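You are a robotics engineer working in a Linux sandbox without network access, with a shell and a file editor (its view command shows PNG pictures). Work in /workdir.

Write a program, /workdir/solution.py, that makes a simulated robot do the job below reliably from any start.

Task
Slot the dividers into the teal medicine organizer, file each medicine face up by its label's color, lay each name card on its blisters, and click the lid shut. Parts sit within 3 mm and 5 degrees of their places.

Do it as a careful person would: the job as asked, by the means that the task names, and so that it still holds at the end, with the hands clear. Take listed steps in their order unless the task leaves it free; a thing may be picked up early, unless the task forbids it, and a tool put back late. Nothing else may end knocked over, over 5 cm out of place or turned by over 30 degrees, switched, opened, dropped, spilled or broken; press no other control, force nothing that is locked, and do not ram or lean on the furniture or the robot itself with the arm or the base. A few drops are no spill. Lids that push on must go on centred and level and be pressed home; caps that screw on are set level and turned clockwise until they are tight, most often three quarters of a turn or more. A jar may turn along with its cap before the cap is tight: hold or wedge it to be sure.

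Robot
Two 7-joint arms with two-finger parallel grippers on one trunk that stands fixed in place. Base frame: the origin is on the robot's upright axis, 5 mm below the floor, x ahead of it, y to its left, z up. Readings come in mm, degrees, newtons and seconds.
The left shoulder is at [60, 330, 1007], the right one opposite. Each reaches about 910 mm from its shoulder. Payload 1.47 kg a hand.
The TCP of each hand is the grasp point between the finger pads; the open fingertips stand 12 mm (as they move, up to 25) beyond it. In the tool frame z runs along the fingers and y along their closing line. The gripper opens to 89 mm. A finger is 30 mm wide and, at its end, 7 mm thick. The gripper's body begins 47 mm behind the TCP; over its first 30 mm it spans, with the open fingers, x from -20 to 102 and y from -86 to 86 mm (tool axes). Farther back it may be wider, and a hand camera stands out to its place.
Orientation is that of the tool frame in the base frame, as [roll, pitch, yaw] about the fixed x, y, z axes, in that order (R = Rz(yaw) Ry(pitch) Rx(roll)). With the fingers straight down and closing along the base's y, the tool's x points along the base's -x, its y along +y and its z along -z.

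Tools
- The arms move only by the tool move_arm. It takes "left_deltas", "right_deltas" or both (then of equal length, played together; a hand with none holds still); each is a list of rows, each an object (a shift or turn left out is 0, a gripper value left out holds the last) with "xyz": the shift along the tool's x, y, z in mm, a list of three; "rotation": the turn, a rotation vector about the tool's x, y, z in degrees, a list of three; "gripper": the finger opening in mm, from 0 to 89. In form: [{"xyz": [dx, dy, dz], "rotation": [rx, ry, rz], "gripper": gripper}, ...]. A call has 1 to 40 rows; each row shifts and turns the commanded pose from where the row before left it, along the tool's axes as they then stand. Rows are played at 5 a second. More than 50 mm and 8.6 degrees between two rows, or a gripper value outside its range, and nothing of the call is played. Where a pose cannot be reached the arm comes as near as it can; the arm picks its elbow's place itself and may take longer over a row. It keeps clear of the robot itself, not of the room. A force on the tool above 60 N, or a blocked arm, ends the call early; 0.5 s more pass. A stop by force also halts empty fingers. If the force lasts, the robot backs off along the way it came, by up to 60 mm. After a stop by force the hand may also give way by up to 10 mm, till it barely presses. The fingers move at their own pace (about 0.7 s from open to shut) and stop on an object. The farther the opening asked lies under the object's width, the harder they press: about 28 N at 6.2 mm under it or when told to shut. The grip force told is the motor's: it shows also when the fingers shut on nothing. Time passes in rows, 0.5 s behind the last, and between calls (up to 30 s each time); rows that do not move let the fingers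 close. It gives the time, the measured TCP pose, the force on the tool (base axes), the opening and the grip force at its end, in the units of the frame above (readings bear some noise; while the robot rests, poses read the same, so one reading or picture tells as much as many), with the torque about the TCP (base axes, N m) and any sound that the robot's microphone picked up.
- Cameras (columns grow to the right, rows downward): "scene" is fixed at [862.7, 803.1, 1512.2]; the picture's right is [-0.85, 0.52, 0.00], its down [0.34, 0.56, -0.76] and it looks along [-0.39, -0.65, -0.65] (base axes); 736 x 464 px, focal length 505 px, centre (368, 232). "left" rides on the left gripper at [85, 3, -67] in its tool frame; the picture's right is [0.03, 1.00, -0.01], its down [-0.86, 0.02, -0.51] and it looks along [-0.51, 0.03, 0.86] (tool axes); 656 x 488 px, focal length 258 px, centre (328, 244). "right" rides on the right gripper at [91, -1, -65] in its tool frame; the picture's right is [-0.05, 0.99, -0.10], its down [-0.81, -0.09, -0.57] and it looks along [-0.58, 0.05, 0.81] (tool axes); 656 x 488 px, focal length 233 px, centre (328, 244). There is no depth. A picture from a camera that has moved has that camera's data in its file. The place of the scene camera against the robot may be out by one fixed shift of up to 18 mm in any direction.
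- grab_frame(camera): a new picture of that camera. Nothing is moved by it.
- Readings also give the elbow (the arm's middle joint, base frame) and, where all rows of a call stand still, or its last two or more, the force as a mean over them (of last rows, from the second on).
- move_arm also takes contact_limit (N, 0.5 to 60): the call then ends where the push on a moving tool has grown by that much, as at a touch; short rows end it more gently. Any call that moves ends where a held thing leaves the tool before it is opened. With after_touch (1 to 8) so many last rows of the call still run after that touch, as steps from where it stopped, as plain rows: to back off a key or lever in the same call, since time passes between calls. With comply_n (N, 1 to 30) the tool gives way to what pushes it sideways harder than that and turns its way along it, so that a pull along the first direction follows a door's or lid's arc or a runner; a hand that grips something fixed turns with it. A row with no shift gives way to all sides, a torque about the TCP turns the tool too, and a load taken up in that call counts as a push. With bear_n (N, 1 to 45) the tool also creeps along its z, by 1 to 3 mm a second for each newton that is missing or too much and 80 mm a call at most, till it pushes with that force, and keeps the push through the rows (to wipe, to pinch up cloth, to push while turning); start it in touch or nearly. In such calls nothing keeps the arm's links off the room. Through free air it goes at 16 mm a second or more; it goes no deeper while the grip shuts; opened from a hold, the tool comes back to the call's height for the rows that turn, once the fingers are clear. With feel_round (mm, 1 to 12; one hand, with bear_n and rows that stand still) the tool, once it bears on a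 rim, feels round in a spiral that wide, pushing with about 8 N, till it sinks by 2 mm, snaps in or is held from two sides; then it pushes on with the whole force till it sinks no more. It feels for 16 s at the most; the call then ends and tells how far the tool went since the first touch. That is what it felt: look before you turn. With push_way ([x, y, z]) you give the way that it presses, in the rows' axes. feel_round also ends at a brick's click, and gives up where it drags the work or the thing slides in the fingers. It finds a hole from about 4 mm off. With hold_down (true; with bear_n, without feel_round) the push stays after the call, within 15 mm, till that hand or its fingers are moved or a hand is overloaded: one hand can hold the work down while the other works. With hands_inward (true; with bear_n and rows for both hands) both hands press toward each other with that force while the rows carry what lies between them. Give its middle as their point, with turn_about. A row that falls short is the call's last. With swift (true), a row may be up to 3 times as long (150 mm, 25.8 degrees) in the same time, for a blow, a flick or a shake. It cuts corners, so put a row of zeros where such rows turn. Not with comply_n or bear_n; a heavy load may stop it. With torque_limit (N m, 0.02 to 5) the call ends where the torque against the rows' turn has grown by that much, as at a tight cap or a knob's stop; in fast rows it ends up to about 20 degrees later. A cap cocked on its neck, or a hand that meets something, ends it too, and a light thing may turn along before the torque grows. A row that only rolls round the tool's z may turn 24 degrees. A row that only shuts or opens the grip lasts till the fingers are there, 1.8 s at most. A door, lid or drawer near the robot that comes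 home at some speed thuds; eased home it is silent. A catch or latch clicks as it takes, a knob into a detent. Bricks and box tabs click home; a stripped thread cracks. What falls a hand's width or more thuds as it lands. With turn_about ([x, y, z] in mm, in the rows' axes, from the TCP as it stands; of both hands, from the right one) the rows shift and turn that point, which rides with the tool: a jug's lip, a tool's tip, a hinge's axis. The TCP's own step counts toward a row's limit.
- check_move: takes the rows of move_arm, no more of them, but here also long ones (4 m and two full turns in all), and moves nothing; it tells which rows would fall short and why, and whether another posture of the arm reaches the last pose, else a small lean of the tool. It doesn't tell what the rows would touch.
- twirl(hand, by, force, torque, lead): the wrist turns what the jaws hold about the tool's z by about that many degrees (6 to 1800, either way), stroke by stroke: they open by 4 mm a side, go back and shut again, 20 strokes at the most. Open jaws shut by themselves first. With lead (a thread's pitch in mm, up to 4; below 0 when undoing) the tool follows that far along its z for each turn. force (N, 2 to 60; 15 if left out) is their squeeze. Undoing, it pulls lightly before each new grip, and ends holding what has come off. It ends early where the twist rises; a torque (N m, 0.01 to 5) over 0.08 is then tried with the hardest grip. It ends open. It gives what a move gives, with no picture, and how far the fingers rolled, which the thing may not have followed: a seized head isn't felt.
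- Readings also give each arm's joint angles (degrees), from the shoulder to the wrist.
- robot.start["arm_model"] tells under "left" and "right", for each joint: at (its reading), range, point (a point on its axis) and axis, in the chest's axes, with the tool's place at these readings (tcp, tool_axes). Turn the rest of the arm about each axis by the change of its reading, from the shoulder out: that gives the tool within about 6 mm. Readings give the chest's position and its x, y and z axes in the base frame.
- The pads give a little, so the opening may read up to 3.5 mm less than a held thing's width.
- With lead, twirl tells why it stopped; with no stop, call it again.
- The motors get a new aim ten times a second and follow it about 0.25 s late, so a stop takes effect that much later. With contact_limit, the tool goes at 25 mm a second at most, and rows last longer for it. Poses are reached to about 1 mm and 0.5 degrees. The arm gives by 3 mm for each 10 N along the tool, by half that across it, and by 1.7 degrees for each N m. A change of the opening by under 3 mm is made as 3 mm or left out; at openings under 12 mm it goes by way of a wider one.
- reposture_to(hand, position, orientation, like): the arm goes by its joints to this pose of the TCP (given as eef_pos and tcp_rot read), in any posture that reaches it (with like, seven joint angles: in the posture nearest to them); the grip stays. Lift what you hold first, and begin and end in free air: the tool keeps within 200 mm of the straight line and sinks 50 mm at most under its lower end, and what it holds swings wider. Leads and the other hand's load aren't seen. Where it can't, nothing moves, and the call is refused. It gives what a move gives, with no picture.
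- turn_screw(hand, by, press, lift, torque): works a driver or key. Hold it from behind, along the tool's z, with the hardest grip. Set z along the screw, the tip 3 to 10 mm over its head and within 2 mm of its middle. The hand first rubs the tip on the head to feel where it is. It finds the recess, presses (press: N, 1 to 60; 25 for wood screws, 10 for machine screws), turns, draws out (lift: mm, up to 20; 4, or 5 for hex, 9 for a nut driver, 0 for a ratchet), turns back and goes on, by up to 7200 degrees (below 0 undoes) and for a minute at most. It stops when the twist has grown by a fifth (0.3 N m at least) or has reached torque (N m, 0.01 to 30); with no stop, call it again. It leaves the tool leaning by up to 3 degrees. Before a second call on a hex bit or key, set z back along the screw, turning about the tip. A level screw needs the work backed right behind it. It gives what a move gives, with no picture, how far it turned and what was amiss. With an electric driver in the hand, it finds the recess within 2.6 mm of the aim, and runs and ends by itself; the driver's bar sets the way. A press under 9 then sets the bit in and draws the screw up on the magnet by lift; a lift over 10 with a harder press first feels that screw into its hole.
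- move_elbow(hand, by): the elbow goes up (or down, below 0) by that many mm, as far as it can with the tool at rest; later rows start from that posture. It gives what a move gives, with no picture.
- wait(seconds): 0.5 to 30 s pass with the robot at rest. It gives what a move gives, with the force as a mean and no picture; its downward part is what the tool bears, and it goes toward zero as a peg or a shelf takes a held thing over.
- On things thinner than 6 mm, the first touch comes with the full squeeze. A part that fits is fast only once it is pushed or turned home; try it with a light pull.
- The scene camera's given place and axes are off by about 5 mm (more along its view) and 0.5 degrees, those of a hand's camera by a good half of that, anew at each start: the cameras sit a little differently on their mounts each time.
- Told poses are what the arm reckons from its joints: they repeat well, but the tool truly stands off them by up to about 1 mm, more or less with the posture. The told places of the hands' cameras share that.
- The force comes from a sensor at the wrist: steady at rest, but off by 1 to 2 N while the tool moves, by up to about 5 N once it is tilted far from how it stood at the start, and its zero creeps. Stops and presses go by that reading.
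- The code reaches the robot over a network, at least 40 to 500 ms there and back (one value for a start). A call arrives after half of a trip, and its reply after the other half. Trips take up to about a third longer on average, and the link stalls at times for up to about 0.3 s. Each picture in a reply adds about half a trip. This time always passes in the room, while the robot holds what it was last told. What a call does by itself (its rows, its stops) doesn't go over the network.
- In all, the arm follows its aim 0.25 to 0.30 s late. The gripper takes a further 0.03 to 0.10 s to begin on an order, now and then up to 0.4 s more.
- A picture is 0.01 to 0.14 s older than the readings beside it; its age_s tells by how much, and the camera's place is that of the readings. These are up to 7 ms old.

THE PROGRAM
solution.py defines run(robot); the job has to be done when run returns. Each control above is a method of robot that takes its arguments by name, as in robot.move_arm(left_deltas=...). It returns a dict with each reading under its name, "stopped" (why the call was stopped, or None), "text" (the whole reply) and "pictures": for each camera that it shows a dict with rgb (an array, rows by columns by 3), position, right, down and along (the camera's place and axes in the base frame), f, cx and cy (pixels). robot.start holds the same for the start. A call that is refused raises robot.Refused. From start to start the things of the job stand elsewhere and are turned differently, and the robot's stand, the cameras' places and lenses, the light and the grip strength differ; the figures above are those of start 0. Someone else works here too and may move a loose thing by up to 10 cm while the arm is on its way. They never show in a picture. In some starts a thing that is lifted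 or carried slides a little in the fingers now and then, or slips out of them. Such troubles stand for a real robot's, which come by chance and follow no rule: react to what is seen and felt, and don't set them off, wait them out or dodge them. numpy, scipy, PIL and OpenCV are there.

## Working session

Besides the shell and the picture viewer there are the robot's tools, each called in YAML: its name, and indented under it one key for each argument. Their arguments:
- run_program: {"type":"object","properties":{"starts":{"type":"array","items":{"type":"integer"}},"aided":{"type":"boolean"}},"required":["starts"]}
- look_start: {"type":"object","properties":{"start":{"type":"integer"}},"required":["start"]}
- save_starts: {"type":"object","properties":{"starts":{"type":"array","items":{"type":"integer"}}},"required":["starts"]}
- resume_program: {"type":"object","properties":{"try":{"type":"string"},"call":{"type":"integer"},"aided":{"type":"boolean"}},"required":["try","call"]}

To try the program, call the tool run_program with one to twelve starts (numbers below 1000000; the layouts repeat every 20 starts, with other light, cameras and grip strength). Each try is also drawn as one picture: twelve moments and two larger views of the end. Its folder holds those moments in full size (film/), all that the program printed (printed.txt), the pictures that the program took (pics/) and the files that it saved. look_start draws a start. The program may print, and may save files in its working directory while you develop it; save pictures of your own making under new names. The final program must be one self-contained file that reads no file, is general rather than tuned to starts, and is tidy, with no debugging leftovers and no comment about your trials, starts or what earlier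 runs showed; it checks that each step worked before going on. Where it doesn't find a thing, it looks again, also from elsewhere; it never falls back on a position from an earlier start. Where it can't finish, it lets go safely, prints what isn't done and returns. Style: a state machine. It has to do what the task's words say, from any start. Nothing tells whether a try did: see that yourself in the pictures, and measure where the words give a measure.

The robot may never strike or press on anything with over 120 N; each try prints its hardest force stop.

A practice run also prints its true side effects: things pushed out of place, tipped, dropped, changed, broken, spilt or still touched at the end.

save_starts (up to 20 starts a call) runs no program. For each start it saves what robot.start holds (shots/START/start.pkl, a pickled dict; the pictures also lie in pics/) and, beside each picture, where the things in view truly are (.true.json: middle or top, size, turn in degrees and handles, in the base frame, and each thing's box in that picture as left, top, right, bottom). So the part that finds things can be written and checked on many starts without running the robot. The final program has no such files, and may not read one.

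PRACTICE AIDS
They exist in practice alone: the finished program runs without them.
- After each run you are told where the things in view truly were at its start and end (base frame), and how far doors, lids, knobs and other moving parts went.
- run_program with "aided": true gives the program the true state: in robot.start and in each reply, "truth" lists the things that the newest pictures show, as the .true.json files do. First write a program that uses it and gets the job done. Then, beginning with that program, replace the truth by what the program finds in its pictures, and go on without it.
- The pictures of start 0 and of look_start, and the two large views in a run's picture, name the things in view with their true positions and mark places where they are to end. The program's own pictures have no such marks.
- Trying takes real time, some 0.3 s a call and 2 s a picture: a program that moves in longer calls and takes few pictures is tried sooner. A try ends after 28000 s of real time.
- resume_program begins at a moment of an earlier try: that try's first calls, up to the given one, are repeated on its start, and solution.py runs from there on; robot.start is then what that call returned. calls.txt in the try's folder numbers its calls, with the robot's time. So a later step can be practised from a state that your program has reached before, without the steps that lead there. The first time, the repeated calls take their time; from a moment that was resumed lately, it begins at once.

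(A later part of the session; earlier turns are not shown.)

View /workdir/tmp/m.png

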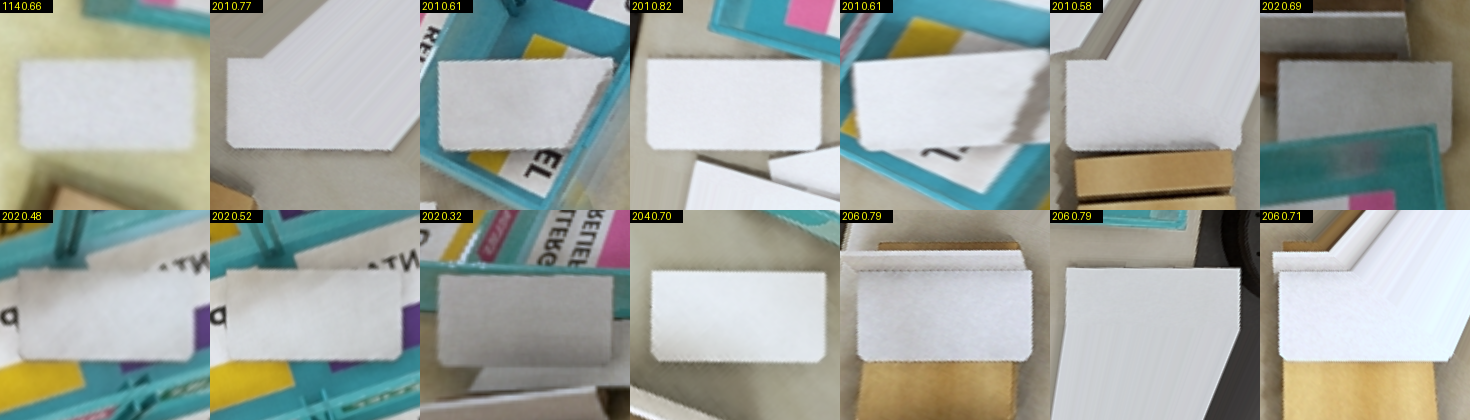

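```bash
cd /workdir && wc -l dev/src/* && ls dev tries 2>/dev/null | head -100; ls
```

```text
  109 dev/src/a_geometry.py
  157 dev/src/b_parts.py
  123 dev/src/c_arm.py
  276 dev/src/d_planner.py
  297 dev/src/e_views.py
  199 dev/src/f_finding.py
  105 dev/src/g_fallen.py
  444 dev/src/h_job.py
 1710 total
dev:
aided.py
build.py
cal_all.py
cal_box.py
cal_fingers.py
cal_mount.py
common.py
data.py
e1.py
e2.py
e3.py
e4.py
ed.py
g1.py
g2.py
g3.py
g4.py
g5.py
inject.py
lg.py
logged.py
mk_eyes.py
mont.py
moves.py
post.py
pp.py
src
summ.py
t_box.py
t_carry.py
t_check.py
t_drops.py
t_fallen.py
t_fallen2.py
t_hand.py
t_hover.py
t_plan.py
t_post.py
t_survey.py
t_tour.py
t_tumble.py
truth.py
vd.py
vlib.py
x_drops.py
x_pinch.py
xlib.py
dev
pics
runs
shots
solution.py
start0
tmp
```

```bash
cd /workdir && cat dev/src/a_*.py dev/src/b_*.py dev/src/c_*.py
```

```text
"""Fill the teal medicine organizer: dividers, medicines, name cards, then the lid.

Lengths are in mm, angles in degrees, forces in N; a pose is a 4 x 4 matrix.
The organizer's own frame lies on the counter under its middle, with x toward
the hinge and y along the rows of compartments.
"""
import copy
import enum
import functools
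import itertools
from dataclasses import dataclass, field, replace

import cv2
import numpy as np
from numpy.linalg import inv, norm
from scipy.ndimage import binary_closing, binary_fill_holes, binary_opening
from scipy.optimize import least_squares, linear_sum_assignment
from scipy.signal import fftconvolve
from scipy.spatial.transform import Rotation


# --------------------------------------------------------------------------
# Geometry
# --------------------------------------------------------------------------

def shift(x=0.0, y=0.0, z=0.0):
    pose = np.eye(4)
    pose[:3, 3] = x, y, z
    return pose


def turn(axis, degrees):
    i, j = {"x": (1, 2), "y": (2, 0), "z": (0, 1)}[axis]
    cos, sin = np.cos(np.radians(degrees)), np.sin(np.radians(degrees))
    pose = np.eye(4)
    pose[i, i], pose[i, j], pose[j, i], pose[j, j] = cos, -sin, sin, cos
    return pose


def spin(vector):
    """The turn that a rotation vector in degrees stands for."""
    pose = np.eye(4)
    pose[:3, :3] = cv2.Rodrigues(np.radians(np.asarray(vector, float)))[0]
    return pose


def spin_of(pose):
    return Rotation.from_matrix(pose[:3, :3]).as_rotvec(degrees=True)


def level(x, y, z, yaw):
    return shift(x, y, z) @ turn("z", yaw)


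def heading(pose):
    return np.degrees(np.arctan2(pose[1, 0], pose[0, 0]))


def tilt(pose):
    return np.degrees(np.arccos(np.clip(pose[2, 2], -1, 1)))


def moved(pose, points):
    return np.asarray(points, float) @ pose[:3, :3].T + pose[:3, 3]


def apart(first, second):
    return norm(first[:3, 3] - second[:3, 3])


def askew(first, second):
    return norm(spin_of(inv(first) @ second))


def wrap(angle, period=360.0):
    return (angle + period / 2) % period - period / 2


def unit(vectors):
    return vectors / (norm(vectors, axis=-1, keepdims=True) + 1e-9)


def block(xs, ys, zs):
    """A cuboid, as the matrix that maps the cube from -1 to 1 onto it."""
    spans = np.array([xs, ys, zs], float)
    return shift(*spans.mean(axis=1)) @ np.diag([*np.ptp(spans, axis=1) / 2, 1])


def swollen(blocks, margin):
    blocks = np.array(blocks)
    blocks[..., :3, :3] *= 1 + margin / norm(blocks[..., :3, :3], axis=-2, keepdims=True)
    return blocks


def clearance(movers, obstacles, enough=25.0):
    """The least gap between two sets of cuboids, by their separating axes."""
    movers = movers.reshape(-1, 4, 4)
    offsets = obstacles[None, :, :3, 3] - movers[:, None, :3, 3]
    radii = [norm(blocks[:, :3, :3], axis=(1, 2)) for blocks in (movers, obstacles)]
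    i, j = np.nonzero(norm(offsets, axis=-1) - radii[0][:, None] - radii[1] < enough)
    ours, theirs = movers[i, :3, :3].swapaxes(1, 2), obstacles[j, :3, :3].swapaxes(1, 2)
    edges = np.concatenate([ours, theirs], axis=1)
    crosses = np.cross(ours[:, :, None], theirs[:, None]).reshape(-1, 9, 3)
    axes = unit(np.concatenate([edges, crosses], axis=1))
    gaps = (np.abs(axes @ offsets[i, j][:, :, None])[..., 0]
            - np.abs(axes @ edges.swapaxes(1, 2)).sum(axis=-1))
    return gaps.max(axis=1).min(initial=enough)


# --------------------------------------------------------------------------
# The things of the job, and the gripper
# --------------------------------------------------------------------------

@dataclass(frozen=True)
class Kind:
    """A sort of thing. Its frame is at its middle; it is gripped across its y."""
    name: str
    size: tuple
    bites: tuple = ()   # how far the fingertips may go below its top, best first
    gentle: float = 0   # the grip force that is enough for it, if it is delicate
    round: bool = False
    rests: tuple = (0,)  # how high above the counter it may be found lying

    @property
    def block(self):
        return np.diag([*np.divide(self.size, 2), 1])

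    @property
    def broadside(self):
        """A frame in it whose z is its least extent, and its size in that frame."""
        frame = turn("x", 90 * (self.size[1] < self.size[2]))
        return frame, np.abs(self.size @ frame[:3, :3]).round(3)

    @property
    def spins(self):
        """Turns about its upright axis that leave its shape as it is."""
        return range(0, 360, 15 if self.round else 180)


DIVIDER = Kind("divider", (69, 2, 36), (20, 14), rests=(5, 0))
CARTON = Kind("carton", (54, 32, 24), (16, 9), gentle=1.5)
TUB = Kind("tub", (38, 38, 32), (18, 10), round=True)
POT = Kind("pot", (35, 35, 24.4), (16, 9), round=True)
BUNDLE = Kind("blister bundle", (48, 32, 21.2), (15, 10), gentle=1.5)
CARD = Kind("name card", (50, 38, 1.5), (8, 5), gentle=1.2, rests=(14, 0))
HOLDER = Kind("divider holder", (128, 60, 15))

MEDICINES = {"red": CARTON, "purple": TUB, "yellow": POT,
             "blue": BUNDLE, "green": BUNDLE, "pink": BUNDLE}

HALF_DEPTH, HALF_WIDTH, RIM, WALL, FLOOR = 75.0, 115.0, 42.0, 2.0, 4.0
ROWS, COLUMNS, SLOTS = (-36.8, 36.8), (-75.5, 0.0, 75.5), (-37.75, 37.75)
HINGE = shift(76.5, 0, 43)
LID_LENGTH = 156.0

ORGANIZER = np.array(
    [block((x - WALL / 2, x + WALL / 2), (-HALF_WIDTH, HALF_WIDTH), (0, RIM))
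     for x in (WALL / 2 - HALF_DEPTH, 0, HALF_DEPTH - WALL / 2)]
    + [block((-HALF_DEPTH, HALF_DEPTH), (s * HALF_WIDTH, s * (HALF_WIDTH - WALL)), (0, RIM))
       for s in (-1, 1)])
DOWN = turn("y", 180)


def lid_frame(angle):
    """In the organizer's frame: x from the hinge to the lid's edge, z to its inside."""
    return HINGE @ turn("y", angle - 180)


def fingertip(opening):
    """How far the fingertips stand beyond the tool's point."""
    return np.interp(opening, (0, 10, 20, 35, 50, 70, 89), (25, 25.5, 25.5, 24.9, 23.3, 19, 12.6))


@functools.cache
def gripper_blocks(opening):
    gap, tip = opening / 2, fingertip(opening)
    knuckle = np.array([0, np.interp(opening, (0, 40, 89), (51, 69, 86)),
                        np.interp(opening, (0, 40, 89), (-36, -45, -70))])
    link = knuckle - (0, gap + 14, tip - 38)
    finger = np.array([
        block((-15, 15), (gap, gap + 7), (tip - 37, tip)),
        block((-9, 9), (gap + 7, gap + 15), (tip - 45, tip - 8)),
        shift(*knuckle) @ turn("x", np.degrees(np.arctan2(link[2], link[1])))
        @ block((-8, 8), (-norm(link), 0), (-14, 0)),
        block((-8, 8), (40, knuckle[1]), (knuckle[2] - 30, knuckle[2]))])
    body = [block((-22, 30), (-52, 52), (-80, -45)),
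            block((-38, 38), (-52, 52), (-150, -80)),
            block((-42, 42), (-42, 42), (-290, -150)),
            block((-56, -32), (-16, 16), (-115, -77)),
            block((74, 114), (-16, 16), (-95, -60)),
            block((37, 90), (-13, 13), (-125, -85))]
    return np.concatenate([finger, turn("z", 180) @ finger, body])


@dataclass(eq=False)
class Thing:
    kind: Kind
    colour: str
    pose: np.ndarray


@dataclass(eq=False)
class Errand:
    """One thing to be brought to its seat, a pose in the organizer's frame."""
    kind: Kind
    colour: str
    seat: np.ndarray
    stage: int
    set_down: bool = False
    done: bool = False
    tries: int = 0

    def __str__(self):
        return f"{self.colour} {self.kind.name}"


def list_errands(labels):
    """The dividers, then the medicines by their labels' colours, then the cards on the blisters."""
    errands = [Errand(DIVIDER, "white", shift(x, y, FLOOR + DIVIDER.size[2] / 2), 0)
               for x in ROWS[::-1] for y in SLOTS[::-1]]
    for colour, kind in MEDICINES.items():
        floor = level(*labels[colour], FLOOR, -90)
        errands.append(Errand(kind, colour, floor @ shift(z=kind.size[2] / 2), 1))
        if kind is BUNDLE:
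            errands.append(Errand(CARD, colour, floor @ shift(z=kind.size[2] + CARD.size[2] / 2), 2))
    return sorted(errands, key=lambda errand: errand.stage)


@dataclass
class Scene:
    """What is known of the counter: the organizer, its lid, the loose things, the errands."""
    box: np.ndarray = None
    lid: float = 120.0
    labels: dict = field(default_factory=dict)
    things: list = field(default_factory=list)
    errands: list = field(default_factory=list)
    shunned: list = field(default_factory=list)     # poses of the tool at which a grip failed

    @property
    def counter(self):
        return self.box[2, 3]

    def contains(self, pose):
        x, y, _ = np.abs(moved(inv(self.box), pose[:3, 3]))
        return x < HALF_DEPTH and y < HALF_WIDTH

    def offset(self, pose, errand):
        """How far a pose is off an errand's seat, and by what angle."""
        error = inv(self.box @ errand.seat) @ pose
        yaw = 0 if errand.kind.round else wrap(heading(error), 180 if errand.kind is DIVIDER else 90)
        return max(norm(error[:2, 3]), abs(error[2, 3])), max(tilt(error), abs(yaw))

    def contents(self):
        """The organizer's walls and what has been put between them, in its frame."""
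        filed = [e.seat @ e.kind.block for e in self.errands if e.done]
        return np.array([*ORGANIZER, *filed])

    def obstacles(self, but=None, lid=True):
        fixed = [*self.contents(), block((-900, 900), (-900, 900), (-50, -2))]
        if lid:
            fixed.append(lid_frame(self.lid)
                         @ block((0, LID_LENGTH + 8), (-HALF_WIDTH - 3, HALF_WIDTH + 3), (-4, 4)))
        loose = [t.pose @ t.kind.block for t in self.things if t is not but]
        return np.array([*(self.box @ np.array(fixed)), *loose])


# --------------------------------------------------------------------------
# The arms
# --------------------------------------------------------------------------

SLIPPED = "left the tool"   # in the reason for a stop


class Setback(Exception):
    """A step did not work; the job goes on from what is then seen."""


class Arm:
    """One arm with its gripper. Every move starts from the measured pose."""

    UPPER, FORE, HAND, OFFSET = 297.7, 351.2, 247.0, 76.0
    REACH = 644.0       # of the wrist from the shoulder
    DEAD_ZONE = 12.0    # of the last joint, to either side of the camera facing the shoulder

    def __init__(self, robot, name):
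        self.robot, self.name = robot, name
        self.side = 1 if name == "left" else -1
        self.shoulder = np.add(robot.start["chest position"],
                               robot.start["arm_model"][name]["point"][0])
        self.read(robot.start)

    def read(self, reply):
        self.reply = reply
        self.pose = shift(*reply[self.name + "_eef_pos"])
        self.pose[:3, :3] = Rotation.from_euler(
            "xyz", reply[self.name + "_tcp_rot"], degrees=True).as_matrix()
        self.opening = reply[self.name + "_opening"]
        self.squeeze = reply[self.name + "_gripper_force"]
        self.joints = reply[self.name + "_joint angles"]

    def posture(self, pose):
        """With the elbow up: the wrist's distance, and the last joint's turn from 0 to 360."""
        along = pose[:3, 2]
        flange = pose[:3, 3] - self.HAND * along - self.shoulder
        forearm = unit(flange * (1, 1, 0))
        for _ in range(3):
            outward = unit(forearm - (forearm @ along) * along)
            wrist = flange - self.OFFSET * outward
            reach = norm(wrist)
            bend = (reach ** 2 + self.FORE ** 2 - self.UPPER ** 2) / (2 * reach * self.FORE)
            slope = np.arcsin(wrist[2] / reach) - np.arccos(min(bend, 1)) - np.radians(12.75)
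            forearm = np.cos(slope) * unit(wrist * (1, 1, 0)) + (0, 0, np.sin(slope))
        x, y, _ = -outward @ pose[:3, :3]
        return reach, self.side * np.degrees(np.arctan2(y, x)) % 360

    def strain(self, pose):
        """A cost that grows toward the arm's limits and is infinite beyond them."""
        reach, twist = self.posture(pose)
        margin = min(twist, 360 - twist)
        if not 165 < reach < self.REACH or margin < self.DEAD_ZONE:
            return np.inf
        return (max(0, reach - 615) / 8) ** 2 + (max(0, 215 - reach) / 15) ** 2 \
            + (max(0, 30 - margin) / 5) ** 2

    def azimuth(self, point):
        return np.degrees(np.arctan2(point[1] - self.shoulder[1], point[0] - self.shoulder[0]))

    def pose_at(self, stance):
        """A stance is the tool's point, its twist against the shoulder and its lean."""
        yaw = self.azimuth(stance) + self.side * stance[3]
        return shift(*stance[:3]) @ spin((*stance[4:], 0)) @ turn("z", yaw) @ DOWN

    def stance_of(self, pose, twist=None):
        axis = np.cross((0, 0, -1), pose[:3, 2])
        lean = unit(axis) * np.degrees(np.arctan2(norm(axis), -pose[2, 2]))
        twist = self.posture(pose)[1] if twist is None else twist
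        yaw = heading(spin(-lean) @ pose @ DOWN)
        twist += wrap(self.side * (yaw - self.azimuth(pose[:3, 3])) - twist)
        return np.array([*pose[:3, 3], twist, *lean[:2]])

    @property
    def stance(self):
        return self.stance_of(self.pose, self.joints[6] + 180)

    def play(self, rows, **options):
        """Plays rows; tells why they were stopped, if they were."""
        for first in range(0, len(rows), 40):
            self.read(self.robot.move_arm(**{self.name + "_deltas": rows[first:first + 40]},
                                          **options))
            if self.reply["stopped"]:
                break
        return self.reply["stopped"]

    def follow(self, path, opening=None, step=48.0, rest=0, **options):
        rows, here = [], self.pose
        for pose in path:
            way, rotation = pose[:3, 3] - here[:3, 3], spin_of(inv(here) @ pose)
            count = int(max(norm(way) / step, norm(rotation) / 8.4)) + 1
            for i in range(count):
                axes = (here @ spin(rotation * i / count))[:3, :3]
                rows.append({"xyz": (way @ axes / count).tolist(),
                             "rotation": (rotation / count).tolist()})
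            here = pose
        if opening is not None:
            rows[0]["gripper"] = float(opening)
        return self.play(rows + [{"xyz": [0, 0, 0]}] * rest, **options)

    def feel(self, target, limit, step=5.0):
        """Goes slowly to the target, unless something stops the tool twice at one place."""
        for attempt in range(5):
            before = self.pose
            stopped = self.follow([target], step=step, contact_limit=limit)
            if not stopped or SLIPPED in stopped or (attempt and apart(before, self.pose) < 2.5):
                break
            step = min(step, 2.5)
        return stopped

    def unwind(self, pose):
        """Goes to a pose by the joints, into the plain posture with the elbow up."""
        self.read(self.robot.reposture_to(
            hand=self.name, position=pose[:3, 3].tolist(),
            orientation=Rotation.from_matrix(pose[:3, :3]).as_euler("xyz", degrees=True).tolist(),
            like=[float(-self.side * self.azimuth(pose[:3, 3])), -35, 0, 125, 0, 90,
                  float(self.posture(pose)[1] - 180)]))

    def grip(self, *openings):
        self.play([{"gripper": float(opening)} for opening in openings] + [{"xyz": [0, 0, 0]}])
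```

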